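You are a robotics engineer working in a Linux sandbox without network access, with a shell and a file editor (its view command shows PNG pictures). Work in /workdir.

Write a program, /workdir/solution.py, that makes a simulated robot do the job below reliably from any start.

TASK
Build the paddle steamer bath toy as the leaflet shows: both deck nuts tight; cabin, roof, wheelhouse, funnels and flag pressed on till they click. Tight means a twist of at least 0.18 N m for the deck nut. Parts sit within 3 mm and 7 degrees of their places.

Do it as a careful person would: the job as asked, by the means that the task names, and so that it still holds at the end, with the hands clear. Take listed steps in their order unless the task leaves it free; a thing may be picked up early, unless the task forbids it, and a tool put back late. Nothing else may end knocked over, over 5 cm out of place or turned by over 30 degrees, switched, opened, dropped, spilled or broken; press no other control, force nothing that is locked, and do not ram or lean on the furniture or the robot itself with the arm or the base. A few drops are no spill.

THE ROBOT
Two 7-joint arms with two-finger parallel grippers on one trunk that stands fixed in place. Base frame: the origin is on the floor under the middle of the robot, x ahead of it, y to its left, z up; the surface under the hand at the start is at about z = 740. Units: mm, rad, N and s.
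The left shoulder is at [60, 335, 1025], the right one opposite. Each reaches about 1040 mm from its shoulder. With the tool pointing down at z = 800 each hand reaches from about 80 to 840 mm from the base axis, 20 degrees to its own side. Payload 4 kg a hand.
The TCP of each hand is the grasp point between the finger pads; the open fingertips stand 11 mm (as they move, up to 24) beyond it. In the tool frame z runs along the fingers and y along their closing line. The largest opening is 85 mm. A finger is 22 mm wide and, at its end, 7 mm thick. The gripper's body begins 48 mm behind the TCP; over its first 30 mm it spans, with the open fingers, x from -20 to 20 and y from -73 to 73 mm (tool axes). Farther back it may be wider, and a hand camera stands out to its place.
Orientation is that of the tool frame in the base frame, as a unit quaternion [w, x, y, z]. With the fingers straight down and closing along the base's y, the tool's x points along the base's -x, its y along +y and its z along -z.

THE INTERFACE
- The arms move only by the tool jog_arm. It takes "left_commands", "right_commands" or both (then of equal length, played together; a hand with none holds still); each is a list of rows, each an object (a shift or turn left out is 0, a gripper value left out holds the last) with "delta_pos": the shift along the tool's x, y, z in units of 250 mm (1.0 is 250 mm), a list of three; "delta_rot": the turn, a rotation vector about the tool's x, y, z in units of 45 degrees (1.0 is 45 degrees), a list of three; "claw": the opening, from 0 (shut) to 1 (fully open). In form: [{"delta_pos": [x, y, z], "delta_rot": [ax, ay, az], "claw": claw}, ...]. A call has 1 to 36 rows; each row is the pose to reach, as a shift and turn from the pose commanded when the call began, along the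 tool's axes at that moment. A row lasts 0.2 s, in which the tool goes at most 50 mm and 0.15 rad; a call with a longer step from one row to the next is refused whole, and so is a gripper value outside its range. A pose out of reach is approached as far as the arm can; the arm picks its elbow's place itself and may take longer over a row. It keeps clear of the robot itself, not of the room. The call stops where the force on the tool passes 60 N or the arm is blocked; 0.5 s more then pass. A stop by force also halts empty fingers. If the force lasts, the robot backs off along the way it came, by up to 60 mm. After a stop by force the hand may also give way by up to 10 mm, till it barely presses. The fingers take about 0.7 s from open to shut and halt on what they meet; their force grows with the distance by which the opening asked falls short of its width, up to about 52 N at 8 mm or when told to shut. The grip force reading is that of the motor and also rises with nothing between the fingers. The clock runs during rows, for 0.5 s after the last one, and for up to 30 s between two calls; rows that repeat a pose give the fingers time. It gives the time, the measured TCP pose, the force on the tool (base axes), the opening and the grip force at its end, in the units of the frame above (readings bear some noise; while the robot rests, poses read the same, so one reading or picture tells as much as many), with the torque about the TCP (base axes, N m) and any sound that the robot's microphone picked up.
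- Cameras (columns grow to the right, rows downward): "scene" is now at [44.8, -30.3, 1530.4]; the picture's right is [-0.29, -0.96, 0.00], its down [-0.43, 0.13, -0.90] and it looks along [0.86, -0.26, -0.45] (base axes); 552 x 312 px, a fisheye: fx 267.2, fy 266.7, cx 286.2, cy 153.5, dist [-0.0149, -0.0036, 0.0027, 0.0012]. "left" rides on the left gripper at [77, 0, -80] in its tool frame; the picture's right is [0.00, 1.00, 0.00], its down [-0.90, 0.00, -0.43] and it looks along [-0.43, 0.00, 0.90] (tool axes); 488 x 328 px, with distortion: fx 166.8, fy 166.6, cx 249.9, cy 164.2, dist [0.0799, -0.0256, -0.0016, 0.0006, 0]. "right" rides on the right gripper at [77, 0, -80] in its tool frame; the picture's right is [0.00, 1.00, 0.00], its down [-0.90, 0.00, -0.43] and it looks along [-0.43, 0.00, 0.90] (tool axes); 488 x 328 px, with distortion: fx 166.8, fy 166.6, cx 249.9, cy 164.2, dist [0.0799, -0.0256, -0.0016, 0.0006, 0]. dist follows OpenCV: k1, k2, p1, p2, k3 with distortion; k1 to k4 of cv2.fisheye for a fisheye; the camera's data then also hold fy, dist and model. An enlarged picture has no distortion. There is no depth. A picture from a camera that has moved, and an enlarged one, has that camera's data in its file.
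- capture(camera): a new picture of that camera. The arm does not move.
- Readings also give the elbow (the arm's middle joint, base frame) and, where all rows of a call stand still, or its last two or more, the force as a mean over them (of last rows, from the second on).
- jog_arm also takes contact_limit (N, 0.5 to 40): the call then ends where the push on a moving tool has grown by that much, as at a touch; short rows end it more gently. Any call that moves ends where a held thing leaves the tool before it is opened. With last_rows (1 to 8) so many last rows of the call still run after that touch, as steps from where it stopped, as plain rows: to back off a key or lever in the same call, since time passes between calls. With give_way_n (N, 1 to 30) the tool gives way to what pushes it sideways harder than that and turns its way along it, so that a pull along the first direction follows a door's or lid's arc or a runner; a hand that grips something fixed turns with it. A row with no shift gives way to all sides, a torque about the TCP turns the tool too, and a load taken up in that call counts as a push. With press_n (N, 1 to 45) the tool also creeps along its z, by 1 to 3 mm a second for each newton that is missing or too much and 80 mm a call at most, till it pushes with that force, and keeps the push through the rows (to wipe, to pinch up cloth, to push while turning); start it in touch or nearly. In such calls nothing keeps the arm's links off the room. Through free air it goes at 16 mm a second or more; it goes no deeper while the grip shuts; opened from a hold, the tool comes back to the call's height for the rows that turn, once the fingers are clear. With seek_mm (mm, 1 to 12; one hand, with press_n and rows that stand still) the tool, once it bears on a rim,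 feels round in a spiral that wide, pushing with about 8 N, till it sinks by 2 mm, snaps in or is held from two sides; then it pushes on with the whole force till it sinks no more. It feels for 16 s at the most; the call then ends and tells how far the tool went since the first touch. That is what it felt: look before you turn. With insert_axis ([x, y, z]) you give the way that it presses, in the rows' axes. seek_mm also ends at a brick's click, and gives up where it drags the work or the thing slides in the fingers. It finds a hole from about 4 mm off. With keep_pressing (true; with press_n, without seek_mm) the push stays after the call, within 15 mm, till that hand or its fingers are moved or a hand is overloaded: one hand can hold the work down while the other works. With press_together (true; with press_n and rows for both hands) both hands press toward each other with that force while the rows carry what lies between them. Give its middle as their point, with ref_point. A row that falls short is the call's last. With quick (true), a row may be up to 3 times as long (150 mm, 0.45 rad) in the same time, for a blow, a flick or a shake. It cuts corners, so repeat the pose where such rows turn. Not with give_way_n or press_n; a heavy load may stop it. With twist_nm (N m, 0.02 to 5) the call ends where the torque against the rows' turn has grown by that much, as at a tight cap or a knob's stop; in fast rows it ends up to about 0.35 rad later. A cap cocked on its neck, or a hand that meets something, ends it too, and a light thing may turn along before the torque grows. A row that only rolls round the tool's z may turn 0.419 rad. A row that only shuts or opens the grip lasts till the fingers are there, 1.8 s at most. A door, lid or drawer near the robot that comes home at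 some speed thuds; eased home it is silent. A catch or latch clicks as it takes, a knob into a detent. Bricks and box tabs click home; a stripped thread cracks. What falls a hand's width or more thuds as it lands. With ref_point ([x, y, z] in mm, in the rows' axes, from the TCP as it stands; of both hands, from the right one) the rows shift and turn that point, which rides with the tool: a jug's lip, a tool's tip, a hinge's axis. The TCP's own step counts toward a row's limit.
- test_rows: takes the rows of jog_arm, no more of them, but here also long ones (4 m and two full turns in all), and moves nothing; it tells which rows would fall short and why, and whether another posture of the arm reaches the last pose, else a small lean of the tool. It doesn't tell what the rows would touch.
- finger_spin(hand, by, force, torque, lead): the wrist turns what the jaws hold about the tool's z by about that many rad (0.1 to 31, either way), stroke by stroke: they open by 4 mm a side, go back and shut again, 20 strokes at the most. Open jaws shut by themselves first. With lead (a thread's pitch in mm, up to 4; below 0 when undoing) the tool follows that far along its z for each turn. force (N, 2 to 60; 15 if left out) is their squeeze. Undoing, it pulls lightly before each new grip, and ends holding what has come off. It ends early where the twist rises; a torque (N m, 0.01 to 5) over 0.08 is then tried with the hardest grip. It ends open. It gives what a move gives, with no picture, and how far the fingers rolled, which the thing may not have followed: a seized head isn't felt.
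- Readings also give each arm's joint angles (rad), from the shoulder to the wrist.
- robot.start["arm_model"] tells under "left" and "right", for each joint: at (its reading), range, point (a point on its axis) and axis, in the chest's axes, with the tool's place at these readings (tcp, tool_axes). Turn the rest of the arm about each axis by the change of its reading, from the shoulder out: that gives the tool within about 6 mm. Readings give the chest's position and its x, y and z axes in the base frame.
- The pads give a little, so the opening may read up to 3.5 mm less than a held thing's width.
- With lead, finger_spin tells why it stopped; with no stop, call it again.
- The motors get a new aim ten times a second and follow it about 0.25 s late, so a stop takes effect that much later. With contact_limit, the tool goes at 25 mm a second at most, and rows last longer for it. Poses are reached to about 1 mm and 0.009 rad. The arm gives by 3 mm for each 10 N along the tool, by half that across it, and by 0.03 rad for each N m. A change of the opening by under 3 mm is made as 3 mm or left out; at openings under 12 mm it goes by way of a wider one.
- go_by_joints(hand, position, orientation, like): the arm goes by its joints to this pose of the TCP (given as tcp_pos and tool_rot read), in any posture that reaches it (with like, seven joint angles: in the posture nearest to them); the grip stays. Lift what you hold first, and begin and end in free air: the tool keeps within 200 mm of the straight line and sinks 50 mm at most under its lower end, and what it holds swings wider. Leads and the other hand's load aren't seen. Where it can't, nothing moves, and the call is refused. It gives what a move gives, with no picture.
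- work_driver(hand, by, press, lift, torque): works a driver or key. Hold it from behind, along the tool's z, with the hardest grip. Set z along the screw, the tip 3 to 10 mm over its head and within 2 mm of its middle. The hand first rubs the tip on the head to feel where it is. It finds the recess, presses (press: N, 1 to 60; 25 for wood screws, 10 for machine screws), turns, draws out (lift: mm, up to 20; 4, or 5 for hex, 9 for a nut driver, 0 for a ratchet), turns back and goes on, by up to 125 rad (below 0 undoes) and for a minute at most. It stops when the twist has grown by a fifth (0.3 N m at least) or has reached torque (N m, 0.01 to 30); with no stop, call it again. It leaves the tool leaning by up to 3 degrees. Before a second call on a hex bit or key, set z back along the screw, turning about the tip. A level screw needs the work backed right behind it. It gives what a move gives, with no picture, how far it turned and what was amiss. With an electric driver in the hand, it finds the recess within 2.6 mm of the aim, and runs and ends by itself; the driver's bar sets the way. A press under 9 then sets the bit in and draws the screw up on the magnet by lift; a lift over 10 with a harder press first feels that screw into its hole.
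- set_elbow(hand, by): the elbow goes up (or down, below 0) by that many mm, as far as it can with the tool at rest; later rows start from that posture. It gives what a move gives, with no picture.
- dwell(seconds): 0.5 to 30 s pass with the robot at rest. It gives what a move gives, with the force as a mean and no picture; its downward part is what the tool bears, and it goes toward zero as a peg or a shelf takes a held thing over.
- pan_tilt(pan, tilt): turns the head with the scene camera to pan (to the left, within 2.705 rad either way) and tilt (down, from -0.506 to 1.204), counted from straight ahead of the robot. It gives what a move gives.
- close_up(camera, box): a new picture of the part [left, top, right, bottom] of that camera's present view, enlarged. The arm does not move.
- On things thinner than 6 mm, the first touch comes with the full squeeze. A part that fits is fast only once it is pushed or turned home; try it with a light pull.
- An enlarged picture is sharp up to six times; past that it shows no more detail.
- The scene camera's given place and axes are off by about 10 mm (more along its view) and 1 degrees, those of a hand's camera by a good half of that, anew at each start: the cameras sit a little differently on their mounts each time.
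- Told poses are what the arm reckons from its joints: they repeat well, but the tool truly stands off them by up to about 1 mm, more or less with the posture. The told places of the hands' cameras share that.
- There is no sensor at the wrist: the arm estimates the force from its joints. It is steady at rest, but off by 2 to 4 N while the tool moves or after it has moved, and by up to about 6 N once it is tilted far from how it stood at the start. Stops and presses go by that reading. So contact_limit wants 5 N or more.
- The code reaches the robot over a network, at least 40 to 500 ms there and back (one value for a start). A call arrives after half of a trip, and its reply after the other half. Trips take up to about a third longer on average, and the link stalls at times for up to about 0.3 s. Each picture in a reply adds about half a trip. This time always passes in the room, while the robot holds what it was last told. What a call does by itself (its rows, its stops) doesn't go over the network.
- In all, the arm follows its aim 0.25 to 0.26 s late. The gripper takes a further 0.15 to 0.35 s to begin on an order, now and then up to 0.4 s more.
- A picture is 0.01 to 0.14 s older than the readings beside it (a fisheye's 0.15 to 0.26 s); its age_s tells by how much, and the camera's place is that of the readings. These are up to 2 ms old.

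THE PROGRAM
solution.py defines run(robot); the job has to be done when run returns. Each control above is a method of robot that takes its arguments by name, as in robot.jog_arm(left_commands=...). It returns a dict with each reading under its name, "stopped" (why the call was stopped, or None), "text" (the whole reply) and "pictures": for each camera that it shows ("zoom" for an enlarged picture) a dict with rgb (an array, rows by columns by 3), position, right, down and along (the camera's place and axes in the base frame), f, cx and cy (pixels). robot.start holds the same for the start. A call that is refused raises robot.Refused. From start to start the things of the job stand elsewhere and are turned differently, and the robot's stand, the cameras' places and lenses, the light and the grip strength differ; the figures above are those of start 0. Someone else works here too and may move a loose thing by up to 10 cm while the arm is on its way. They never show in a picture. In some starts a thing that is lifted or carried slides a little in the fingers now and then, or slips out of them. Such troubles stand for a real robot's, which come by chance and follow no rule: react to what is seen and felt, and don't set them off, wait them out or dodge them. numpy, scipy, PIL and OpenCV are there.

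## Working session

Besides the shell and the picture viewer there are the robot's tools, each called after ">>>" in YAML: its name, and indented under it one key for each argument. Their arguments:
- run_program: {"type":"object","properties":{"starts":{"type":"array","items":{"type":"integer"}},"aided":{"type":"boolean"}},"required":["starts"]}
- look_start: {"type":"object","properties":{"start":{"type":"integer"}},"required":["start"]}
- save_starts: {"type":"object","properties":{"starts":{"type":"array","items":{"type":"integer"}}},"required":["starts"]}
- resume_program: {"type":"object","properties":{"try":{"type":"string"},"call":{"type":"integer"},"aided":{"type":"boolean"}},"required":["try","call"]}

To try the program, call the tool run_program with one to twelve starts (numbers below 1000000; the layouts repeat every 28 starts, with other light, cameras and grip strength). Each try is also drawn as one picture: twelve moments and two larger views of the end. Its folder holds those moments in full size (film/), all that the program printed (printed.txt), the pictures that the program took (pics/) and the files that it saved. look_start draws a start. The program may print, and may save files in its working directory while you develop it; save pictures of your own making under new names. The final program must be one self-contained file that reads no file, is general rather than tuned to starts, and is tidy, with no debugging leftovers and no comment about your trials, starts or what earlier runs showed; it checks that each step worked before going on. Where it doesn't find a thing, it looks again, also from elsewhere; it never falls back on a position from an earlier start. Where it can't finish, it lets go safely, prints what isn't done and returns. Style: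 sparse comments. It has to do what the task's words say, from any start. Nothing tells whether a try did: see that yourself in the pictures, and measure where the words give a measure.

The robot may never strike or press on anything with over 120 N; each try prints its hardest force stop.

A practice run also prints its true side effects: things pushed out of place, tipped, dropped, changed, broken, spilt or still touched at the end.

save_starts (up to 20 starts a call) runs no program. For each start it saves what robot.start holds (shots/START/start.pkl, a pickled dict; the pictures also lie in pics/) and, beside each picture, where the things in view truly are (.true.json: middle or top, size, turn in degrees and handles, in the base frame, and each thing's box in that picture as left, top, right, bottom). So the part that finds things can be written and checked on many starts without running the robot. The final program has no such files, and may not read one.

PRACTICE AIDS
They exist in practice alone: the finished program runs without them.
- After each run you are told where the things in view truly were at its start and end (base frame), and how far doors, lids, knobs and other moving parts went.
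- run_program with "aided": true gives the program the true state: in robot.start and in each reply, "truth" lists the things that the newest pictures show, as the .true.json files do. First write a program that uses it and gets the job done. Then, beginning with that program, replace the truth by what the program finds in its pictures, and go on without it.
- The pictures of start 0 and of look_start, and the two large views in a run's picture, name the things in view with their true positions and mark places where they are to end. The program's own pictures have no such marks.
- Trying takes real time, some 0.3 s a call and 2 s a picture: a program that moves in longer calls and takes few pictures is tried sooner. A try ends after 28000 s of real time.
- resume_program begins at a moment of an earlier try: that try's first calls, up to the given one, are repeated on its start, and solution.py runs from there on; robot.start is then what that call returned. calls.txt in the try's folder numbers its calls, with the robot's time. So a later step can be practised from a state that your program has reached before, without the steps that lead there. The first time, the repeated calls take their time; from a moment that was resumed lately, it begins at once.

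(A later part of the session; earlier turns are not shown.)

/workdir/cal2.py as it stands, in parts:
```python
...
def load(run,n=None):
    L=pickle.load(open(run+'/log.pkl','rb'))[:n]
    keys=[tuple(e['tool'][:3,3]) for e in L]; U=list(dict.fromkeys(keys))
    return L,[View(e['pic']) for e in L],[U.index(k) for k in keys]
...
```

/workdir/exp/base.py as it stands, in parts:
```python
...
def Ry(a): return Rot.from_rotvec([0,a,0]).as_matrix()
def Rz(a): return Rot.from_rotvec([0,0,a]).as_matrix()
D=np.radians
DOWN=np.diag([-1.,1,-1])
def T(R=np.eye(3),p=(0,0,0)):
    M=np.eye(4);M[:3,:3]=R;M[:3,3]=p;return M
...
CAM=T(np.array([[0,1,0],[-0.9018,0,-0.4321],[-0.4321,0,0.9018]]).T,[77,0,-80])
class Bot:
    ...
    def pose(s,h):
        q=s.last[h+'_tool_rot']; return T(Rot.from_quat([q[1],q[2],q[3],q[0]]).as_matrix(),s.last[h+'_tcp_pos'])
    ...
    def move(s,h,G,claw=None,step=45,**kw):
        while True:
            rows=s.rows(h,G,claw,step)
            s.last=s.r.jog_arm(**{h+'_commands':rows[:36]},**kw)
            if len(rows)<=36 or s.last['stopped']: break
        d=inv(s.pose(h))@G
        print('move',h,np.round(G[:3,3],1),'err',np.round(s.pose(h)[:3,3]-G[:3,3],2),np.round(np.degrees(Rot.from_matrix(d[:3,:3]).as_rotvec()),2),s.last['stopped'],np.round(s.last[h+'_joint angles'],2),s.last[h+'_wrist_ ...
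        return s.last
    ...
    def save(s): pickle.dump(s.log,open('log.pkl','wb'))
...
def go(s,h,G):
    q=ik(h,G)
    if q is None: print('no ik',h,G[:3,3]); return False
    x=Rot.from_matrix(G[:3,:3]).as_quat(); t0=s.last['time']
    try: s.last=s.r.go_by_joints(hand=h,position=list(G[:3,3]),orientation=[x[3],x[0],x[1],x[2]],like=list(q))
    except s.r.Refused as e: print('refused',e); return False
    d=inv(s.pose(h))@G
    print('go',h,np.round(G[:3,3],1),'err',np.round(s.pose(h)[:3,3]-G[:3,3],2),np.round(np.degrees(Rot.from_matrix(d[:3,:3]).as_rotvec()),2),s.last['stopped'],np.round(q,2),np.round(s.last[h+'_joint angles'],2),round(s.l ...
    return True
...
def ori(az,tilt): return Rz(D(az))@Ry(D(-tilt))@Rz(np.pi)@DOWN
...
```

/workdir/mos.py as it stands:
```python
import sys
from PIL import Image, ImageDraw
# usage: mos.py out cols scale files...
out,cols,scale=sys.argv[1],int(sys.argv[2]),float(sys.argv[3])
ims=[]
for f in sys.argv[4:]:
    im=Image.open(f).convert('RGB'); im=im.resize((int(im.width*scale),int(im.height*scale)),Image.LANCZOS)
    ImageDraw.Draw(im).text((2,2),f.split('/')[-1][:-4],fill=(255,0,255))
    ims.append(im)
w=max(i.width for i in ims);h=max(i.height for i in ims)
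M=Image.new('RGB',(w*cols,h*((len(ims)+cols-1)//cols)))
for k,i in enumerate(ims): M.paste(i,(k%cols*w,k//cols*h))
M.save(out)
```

>>> run_program:
  starts: [28,29,30,31]
  aided: true

```text
start 28: the program ran to its end; ended at 18 s after 10 calls; force stops 0; side effects: none; picture: runs/010_start28/film.png
truly, at the start (base frame, mm): steamer hull middle [652.0, -35.0, 770.0], turned -9.0 degrees; ballast block middle [588.0, 243.0, 757.0], turned -79.0 degrees; paddle wheel axle middle [714.0, 277.0, 773.0], turned -80.0 degrees; steamer deck middle [699.0, 376.0, 754.0], turned 1.0 degrees; steamer mast middle [716.0, -401.0, 793.0], turned -90.0 degrees; lookout basket middle [568.0, -347.0, 751.0], turned -90.0 degrees; steamer rudder middle [669.0, -397.0, 749.0], turned -59.0 degrees; deck nut middle [588.0, -175.0, 748.0], turned 135.0 degrees; deck nut middle [568.0, -289.0, 752.0], turned -90.0 degrees; steamer cabin middle [945.0, -292.0, 758.0], turned 25.0 degrees; cabin roof middle [731.0, -298.0, 754.0], turned -22.0 degrees; steamer wheelhouse middle [789.0, -382.0, 757.0], turned -76.0 degrees; steamer funnel middle [727.0, -213.0, 755.0], turned -87.0 degrees; steamer funnel middle [699.0, -157.0, 751.0], turned 75.0 degrees; mast flag middle [633.0, -305.0, 748.0], turned 173.0 degrees; green toy tray middle [676.0, -313.0, 760.0], turned -90.0 degrees
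truly, at the end (base frame, mm): steamer hull middle [652.0, -35.0, 770.0], turned -9.0 degrees; ballast block middle [588.0, 243.0, 757.0], turned -79.0 degrees; paddle wheel axle middle [714.0, 277.0, 773.0], turned -80.0 degrees; steamer deck middle [699.0, 376.0, 754.0], turned 1.0 degrees; steamer mast middle [716.0, -401.0, 793.0], turned -90.0 degrees; lookout basket middle [568.0, -347.0, 751.0], turned -90.0 degrees; steamer rudder middle [669.0, -397.0, 749.0], turned -59.0 degrees; deck nut middle [588.0, -175.0, 748.0], turned 135.0 degrees; deck nut middle [568.0, -289.0, 752.0], turned -90.0 degrees; steamer cabin middle [945.0, -292.0, 758.0], turned 25.0 degrees; cabin roof middle [731.0, -298.0, 754.0], turned -22.0 degrees; steamer wheelhouse middle [789.0, -382.0, 757.0], turned -76.0 degrees; steamer funnel middle [727.0, -213.0, 755.0], turned -87.0 degrees; steamer funnel middle [699.0, -157.0, 751.0], turned 75.0 degrees; mast flag middle [633.0, -305.0, 748.0], turned 173.0 degrees
go left [ 250.  520. 1000.] err [0.1 0.  0.4] [ 0.03 -0.11  0.02] None [-2.57  0.13 -1.91  2.05  0.13  1.13  0.08] [-2.43  0.08 -1.68  2.03  0.09  1.12  0.19] 7.5
go right [ 250. -520. 1000.] err [-0.1  0.2  0.3] [-0.06 -0.22 -0.13] None [-2.57  0.13 -1.91  2.05  0.13  1.13  0.08] [-2.43  0.09 -1.69  2.03  0.1   1.12  0.17] 6.9

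start 29: the program ran to its end; ended at 20 s after 10 calls; force stops 0; side effects: none; picture: runs/010_start29/film.png
truly, at the start (base frame, mm): steamer hull middle [713.0, 73.0, 770.0], turned 123.0 degrees; ballast block middle [578.0, 348.0, 757.0], turned -93.0 degrees; paddle wheel axle middle [726.0, 339.0, 773.0], turned -93.0 degrees; steamer deck middle [685.0, 453.0, 754.0], turned -3.0 degrees; steamer mast middle [725.0, -348.0, 793.0], turned -90.0 degrees; lookout basket middle [577.0, -294.0, 751.0], turned -90.0 degrees; steamer rudder middle [598.0, -346.0, 771.0], turned 0.0 degrees; deck nut middle [571.0, -159.0, 752.0], turned 6.0 degrees; deck nut middle [577.0, -236.0, 752.0], turned -90.0 degrees; steamer cabin middle [788.0, -208.0, 762.0], turned -90.0 degrees; cabin roof middle [705.0, -208.0, 754.0], turned -90.0 degrees; steamer wheelhouse middle [891.0, -191.0, 753.0], turned -22.0 degrees; steamer funnel middle [720.0, -290.0, 755.0], turned -14.0 degrees; steamer funnel middle [706.0, -128.0, 751.0], turned 90.0 degrees; mast flag middle [630.0, -255.0, 748.0], turned 171.0 degrees; green toy tray middle [685.0, -260.0, 760.0], turned -90.0 degrees
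truly, at the end (base frame, mm): steamer hull middle [713.0, 73.0, 770.0], turned 123.0 degrees; ballast block middle [578.0, 348.0, 757.0], turned -93.0 degrees; paddle wheel axle middle [726.0, 339.0, 773.0], turned -93.0 degrees; steamer deck middle [685.0, 453.0, 754.0], turned -3.0 degrees; steamer mast middle [725.0, -348.0, 793.0], turned -90.0 degrees; lookout basket middle [577.0, -294.0, 751.0], turned -90.0 degrees; steamer rudder middle [598.0, -346.0, 771.0], turned 0.0 degrees; deck nut middle [571.0, -159.0, 752.0], turned 6.0 degrees; deck nut middle [577.0, -236.0, 752.0], turned -90.0 degrees; steamer cabin middle [788.0, -208.0, 762.0], turned -90.0 degrees; cabin roof middle [705.0, -208.0, 754.0], turned -90.0 degrees; steamer wheelhouse middle [891.0, -191.0, 753.0], turned -22.0 degrees; steamer funnel middle [720.0, -290.0, 755.0], turned -14.0 degrees; steamer funnel middle [706.0, -128.0, 751.0], turned 90.0 degrees; mast flag middle [630.0, -255.0, 748.0], turned 171.0 degrees
go left [ 250.  520. 1000.] err [-0.2  0.   0.2] [ 0.22  0.06 -0.09] None [-2.57  0.13 -1.91  2.05  0.13  1.13  0.08] [-2.41  0.07 -1.65  2.02  0.08  1.13  0.21] 7.5
go right [ 250. -520. 1000.] err [-0.4  0.4 -0.5] [-0.11  0.03  0.09] None [-2.57  0.13 -1.91  2.05  0.13  1.13  0.08] [-2.41  0.08 -1.66  2.03  0.09  1.12  0.19] 7.2

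start 30: the program ran to its end; ended at 20 s after 10 calls; force stops 0; side effects: none; picture: runs/010_start30/film.png
truly, at the start (base frame, mm): steamer hull middle [678.0, 11.0, 770.0], turned -24.0 degrees; ballast block middle [594.0, 234.0, 757.0], turned -92.0 degrees; paddle wheel axle middle [742.0, 226.0, 773.0], turned -92.0 degrees; steamer deck middle [701.0, 339.0, 754.0], turned -2.0 degrees; steamer mast middle [725.0, -398.0, 793.0], turned -90.0 degrees; lookout basket middle [577.0, -344.0, 751.0], turned -90.0 degrees; steamer rudder middle [663.0, -408.0, 752.0], turned 174.0 degrees; deck nut middle [587.0, -214.0, 752.0], turned 163.0 degrees; deck nut middle [593.0, -290.0, 752.0], turned 50.0 degrees; steamer cabin middle [788.0, -258.0, 762.0], turned -90.0 degrees; cabin roof middle [705.0, -258.0, 754.0], turned -90.0 degrees; steamer wheelhouse middle [876.0, -339.0, 753.0], turned 39.0 degrees; steamer funnel middle [701.0, -167.0, 751.0], turned -121.0 degrees; steamer funnel middle [618.0, -155.0, 751.0], turned -73.0 degrees; mast flag middle [652.0, -317.0, 748.0], turned -178.0 degrees; green toy tray middle [685.0, -310.0, 760.0], turned -90.0 degrees
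truly, at the end (base frame, mm): steamer hull middle [678.0, 11.0, 770.0], turned -24.0 degrees; ballast block middle [594.0, 234.0, 757.0], turned -92.0 degrees; paddle wheel axle middle [742.0, 226.0, 773.0], turned -92.0 degrees; steamer deck middle [701.0, 339.0, 754.0], turned -2.0 degrees; steamer mast middle [725.0, -398.0, 793.0], turned -90.0 degrees; lookout basket middle [577.0, -344.0, 751.0], turned -90.0 degrees; steamer rudder middle [663.0, -408.0, 752.0], turned 174.0 degrees; deck nut middle [587.0, -214.0, 752.0], turned 163.0 degrees; deck nut middle [593.0, -290.0, 752.0], turned 50.0 degrees; steamer cabin middle [788.0, -258.0, 762.0], turned -90.0 degrees; cabin roof middle [705.0, -258.0, 754.0], turned -90.0 degrees; steamer wheelhouse middle [876.0, -339.0, 753.0], turned 39.0 degrees; steamer funnel middle [701.0, -167.0, 751.0], turned -121.0 degrees; steamer funnel middle [618.0, -155.0, 751.0], turned -73.0 degrees; mast flag middle [652.0, -317.0, 748.0], turned -178.0 degrees
go left [ 250.  520. 1000.] err [-0.3 -0.3 -0.6] [ 0.06 -0.22 -0.2 ] None [-2.57  0.13 -1.91  2.05  0.13  1.13  0.08] [-2.43  0.09 -1.68  2.03  0.1   1.12  0.18] 7.7
go right [ 250. -520. 1000.] err [0.2 0.  0.4] [-0.08  0.14 -0.02] None [-2.57  0.13 -1.91  2.05  0.13  1.13  0.08] [-2.4   0.08 -1.64  2.02  0.08  1.13  0.2 ] 7.8

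start 31: the program ran to its end; ended at 20 s after 10 calls; force stops 0; side effects: none; picture: runs/010_start31/film.png
truly, at the start (base frame, mm): steamer hull middle [698.0, 144.0, 770.0], turned -55.0 degrees; ballast block middle [577.0, 367.0, 757.0], turned -90.0 degrees; paddle wheel axle middle [713.0, 395.0, 773.0], turned -89.0 degrees; steamer deck middle [665.0, 506.0, 754.0], turned 1.0 degrees; steamer mast middle [725.0, -298.0, 793.0], turned -90.0 degrees; lookout basket middle [630.0, -52.0, 747.0], turned 115.0 degrees; steamer rudder middle [560.0, -294.0, 751.0], turned 58.0 degrees; deck nut middle [577.0, -128.0, 752.0], turned -90.0 degrees; deck nut middle [582.0, -207.0, 752.0], turned 93.0 degrees; steamer cabin middle [775.0, -220.0, 762.0], turned 84.0 degrees; cabin roof middle [705.0, -158.0, 754.0], turned -90.0 degrees; steamer wheelhouse middle [979.0, -176.0, 753.0], turned 46.0 degrees; steamer funnel middle [722.0, -58.0, 751.0], turned 108.0 degrees; steamer funnel middle [631.0, -253.0, 755.0], turned -146.0 degrees; mast flag middle [678.0, -251.0, 748.0], turned -19.0 degrees; green toy tray middle [685.0, -210.0, 760.0], turned -90.0 degrees
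truly, at the end (base frame, mm): steamer hull middle [698.0, 144.0, 770.0], turned -55.0 degrees; ballast block middle [577.0, 367.0, 757.0], turned -90.0 degrees; paddle wheel axle middle [713.0, 395.0, 773.0], turned -89.0 degrees; steamer deck middle [665.0, 506.0, 754.0], turned 1.0 degrees; steamer mast middle [725.0, -298.0, 793.0], turned -90.0 degrees; lookout basket middle [630.0, -52.0, 747.0], turned 115.0 degrees; steamer rudder middle [560.0, -294.0, 751.0], turned 58.0 degrees; deck nut middle [577.0, -128.0, 752.0], turned -90.0 degrees; deck nut middle [582.0, -207.0, 752.0], turned 93.0 degrees; steamer cabin middle [775.0, -220.0, 762.0], turned 84.0 degrees; cabin roof middle [705.0, -158.0, 754.0], turned -90.0 degrees; steamer wheelhouse middle [979.0, -176.0, 753.0], turned 46.0 degrees; steamer funnel middle [722.0, -58.0, 751.0], turned 108.0 degrees; steamer funnel middle [631.0, -253.0, 755.0], turned -146.0 degrees; mast flag middle [678.0, -251.0, 748.0], turned -19.0 degrees
go left [ 250.  520. 1000.] err [ 0.3  0.  -0.3] [ 0.08  0.14 -0.34] None [-2.57  0.13 -1.91  2.05  0.13  1.13  0.08] [-2.4   0.07 -1.64  2.02  0.08  1.12  0.21] 7.6
go right [ 250. -520. 1000.] err [-0.3 -0.6 -0.3] [-0.06 -0.22  0.09] None [-2.57  0.13 -1.91  2.05  0.13  1.13  0.08] [-2.43  0.09 -1.68  2.03  0.1   1.12  0.18] 7.3
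```

```bash
cd /workdir && ls runs
```

```text
002_start1
004_start1
005_start1
006_start10
007_start10
008_start10
009_start10
010_start28
010_start29
010_start30
010_start31
```

```bash
cd /workdir && ls runs/010_start28/pics | grep png; python3 mos.py pics/m.png 4 0.85 runs/010_start28/pics/00[6-9]_zoom.png runs/010_start31/pics/00[6-9]_zoom.png runs/010_start28/pics/005_scene.png runs/010_start28/pics/010_zoom.png runs/010_start31/pics/005_scene.png runs/010_start31/pics/010_zoom.png
```

```text
000_left.png
000_right.png
000_scene.png
007_scene.png
008_zoom.png
009_zoom.png
010_zoom.png
011_zoom.png
012_zoom.pngTraceback (most recent call last):
  File "/workdir/mos.py", line 7, in <module>
    im=Image.open(f).convert('RGB'); im=im.resize((int(im.width*scale),int(im.height*scale)),Image.LANCZOS)
       ~~~~~~~~~~^^^
    fp = builtins.open(filename, "rb")
FileNotFoundError: [Errno 2] No such file or directory: 'runs/010_start28/pics/005_scene.png'
```

View /workdir/pics/m.png

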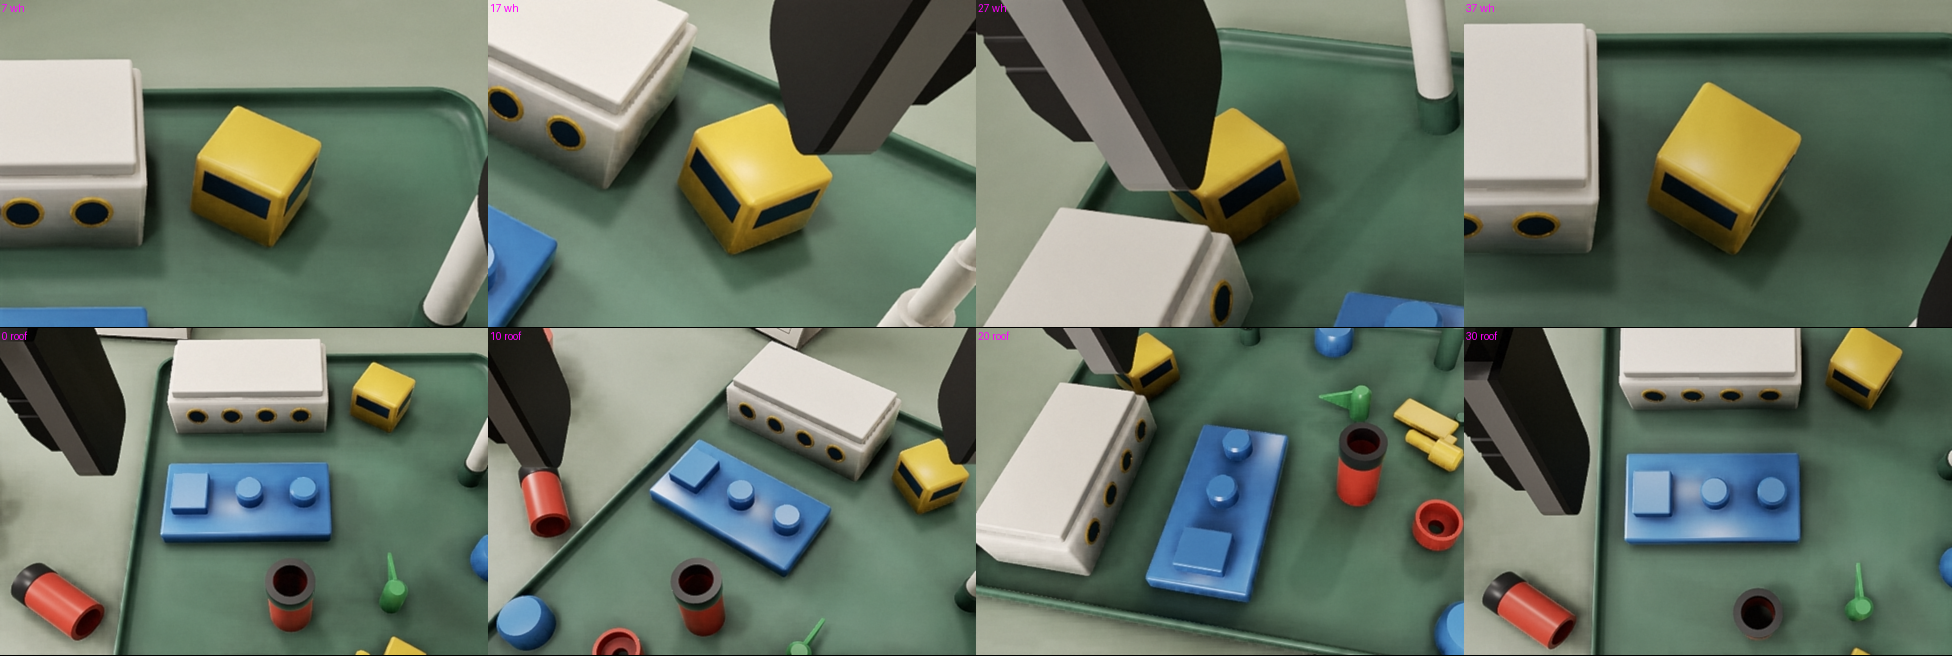

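```bash
cd /workdir && A=runs/010_start28/pics; B=runs/010_start31/pics; python3 mos.py pics/m.png 4 0.8 $A/0{08,09,10,11}_zoom.png $B/0{08,09,10,11}_zoom.png $A/007_scene.png $A/012_zoom.png $B/007_scene.png $B/012_zoom.png; python3 -c "
import pickle
d=pickle.load(open('runs/010_start28/survey.pkl','rb'))
for t in d['tiles']+[d['top']]: print({k:v for k,v in t.items() if k!='rgb'},t['rgb'].shape)
"; ls -l --time-style=full-iso runs/010*/survey.pkl
```

```text
{'position': array([3.2200e+01, 2.0000e-01, 1.4924e+03]), 'right': array([ 0.0014, -1.    ,  0.    ]), 'down': array([-0.7504, -0.001 , -0.6609]), 'along': array([ 0.6609,  0.0009, -0.7504]), 'f': 847.6, 'cx': 874.5, 'cy': 275.8, 'age_s': 0.186} (552, 552, 3)
{'position': array([3.2200e+01, 2.0000e-01, 1.4924e+03]), 'right': array([ 0.0014, -1.    ,  0.    ]), 'down': array([-0.7504, -0.001 , -0.6609]), 'along': array([ 0.6609,  0.0009, -0.7504]), 'f': 1219.8, 'cx': 527.5, 'cy': 275.8, 'age_s': 0.206} (552, 552, 3)
{'position': array([3.2200e+01, 2.0000e-01, 1.4924e+03]), 'right': array([ 0.0014, -1.    ,  0.    ]), 'down': array([-0.7504, -0.001 , -0.6609]), 'along': array([ 0.6609,  0.0009, -0.7504]), 'f': 1219.8, 'cx': 24.1, 'cy': 275.8, 'age_s': 0.179} (552, 552, 3)
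{'position': array([3.2200e+01, 2.0000e-01, 1.4924e+03]), 'right': array([ 0.0014, -1.    ,  0.    ]), 'down': array([-0.7504, -0.001 , -0.6609]), 'along': array([ 0.6609,  0.0009, -0.7504]), 'f': 847.6, 'cx': -322.9, 'cy': 275.8, 'age_s': 0.175} (552, 552, 3)
{'position': array([3.2200e+01, 2.0000e-01, 1.4924e+03]), 'right': array([ 0.0014, -1.    ,  0.    ]), 'down': array([-0.7504, -0.001 , -0.6609]), 'along': array([ 0.6609,  0.0009, -0.7504]), 'f': 557.3, 'cx': 275.8, 'cy': 372.2, 'age_s': 0.194} (552, 552, 3)
-rw-r--r-- 1 agent agent 5091629 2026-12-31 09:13:45.974674899 +0000 runs/010_start28/survey.pkl
-rw-r--r-- 1 agent agent 5091629 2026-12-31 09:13:48.190674992 +0000 runs/010_start29/survey.pkl
-rw-r--r-- 1 agent agent 5091629 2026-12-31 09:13:48.026497826 +0000 runs/010_start30/survey.pkl
-rw-r--r-- 1 agent agent 5091629 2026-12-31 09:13:46.502353526 +0000 runs/010_start31/survey.pkl
```

View /workdir/pics/m.png

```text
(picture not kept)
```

```bash
cd /workdir && cat exp/base.py > solution.py && cat >> solution.py <<'EOF'
def frame(b,h,name,c,rad):
    pts=np.array(c)+np.array([(x,y,z) for x in(-1,1) for y in(-1,1) for z in(-1,1)])*rad
    C=b.pose(h)@CAM; v=(pts-C[:3,3])@C[:3,:3]; K=b.intr[h]
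    fl=np.clip(v[:,:2]/np.maximum(v[:,2:],1),-1.4,1.4)
    uv=cv2.projectPoints(np.c_[fl,np.ones(8)],np.zeros(3),np.zeros(3),np.array([[K['f'],0,K['cx']],[0,K['fy'],K['cy']],[0,0,1]]),np.array(K['dist'],float))[0].reshape(-1,2)
    size=np.array([488,328.]); half=size/2*np.clip(np.max(np.ptp(uv,axis=0)/size),1/6,0.99); m=np.clip((uv.min(0)+uv.max(0))/2,half+.5,size-half-.5)
    r=b.r.close_up(camera=h,box=[float(x) for x in np.r_[m-half,m+half]])
    b.log.append(dict(pic=r['pictures']['zoom'],tool=b.pose(h),hand=h,truth=r.get('truth'),name=name,opening=85,keys=list(r)))
def run(robot):
    b=Bot(robot)
    for h,s in (('left',1),('right',-1)):
        b.go(h,T(ori(30*s,0),[250,520*s,1000]))
    r=robot.pan_tilt(pan=0,tilt=0.83)
    robot.dwell(seconds=0.6)
    r=robot.capture(camera='scene'); out=dict(truth=r.get('truth'),tiles=[])
    cx,cy=r['pictures']['scene']['cx'],r['pictures']['scene']['cy']
    for u in (-108,0,108):
        out['tiles'].append(robot.close_up(camera='scene',box=[cx+u-60,cy-60,cx+u+60,cy+60])['pictures']['zoom'])
    pickle.dump(out,open('survey.pkl','wb'))
    tr=out['truth']; tr=tr['things'] if isinstance(tr,dict) else tr
    at={t['name']:np.array(t['centre']) for t in tr}
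    H=at['steamer hull']
    for h,s in (('left',1),('right',-1)):
        az=np.degrees(np.arctan2(H[1]-330*s,H[0]-60))
        for spin,off in ((-80,0),(0,-30),(80,0)):
            R=Rz(D(az))@Ry(D(-18))@Rz(np.pi+D(spin*s))@DOWN
            b.move(h,T(R,H+Rz(D(az))@[-55+off,0,0]+[0,0,130])); b.last=robot.dwell(seconds=0.6)
            frame(b,h,'hull',H,[135,135,20])
        c=at['green toy tray']+[0,30,0] if s<0 else at['steamer deck']+[0,-70,0]
        b.move(h,T(ori(0,0),[min(c[0]-20,680),c[1],920])); b.last=robot.dwell(seconds=0.6)
        frame(b,h,'tray',c,[170,170,10])
        for t in tr:
            if (t['name'] in('ballast block','paddle wheel axle','steamer deck'))==(s>0) and t['name'] not in('steamer hull','green toy tray'):
                r=max(t['size'])/2+18
                frame(b,h,t['name'],t['centre'],[r,r,15])
        b.move(h,T(ori(30*s,0),[250,520*s,1000]))
    b.save()
    print('\n'*40)
EOF
sed -i "s/print('move'/0 and print('move'/; s/print('go'/0 and print('go'/" solution.py
```

```text
(no output)
```

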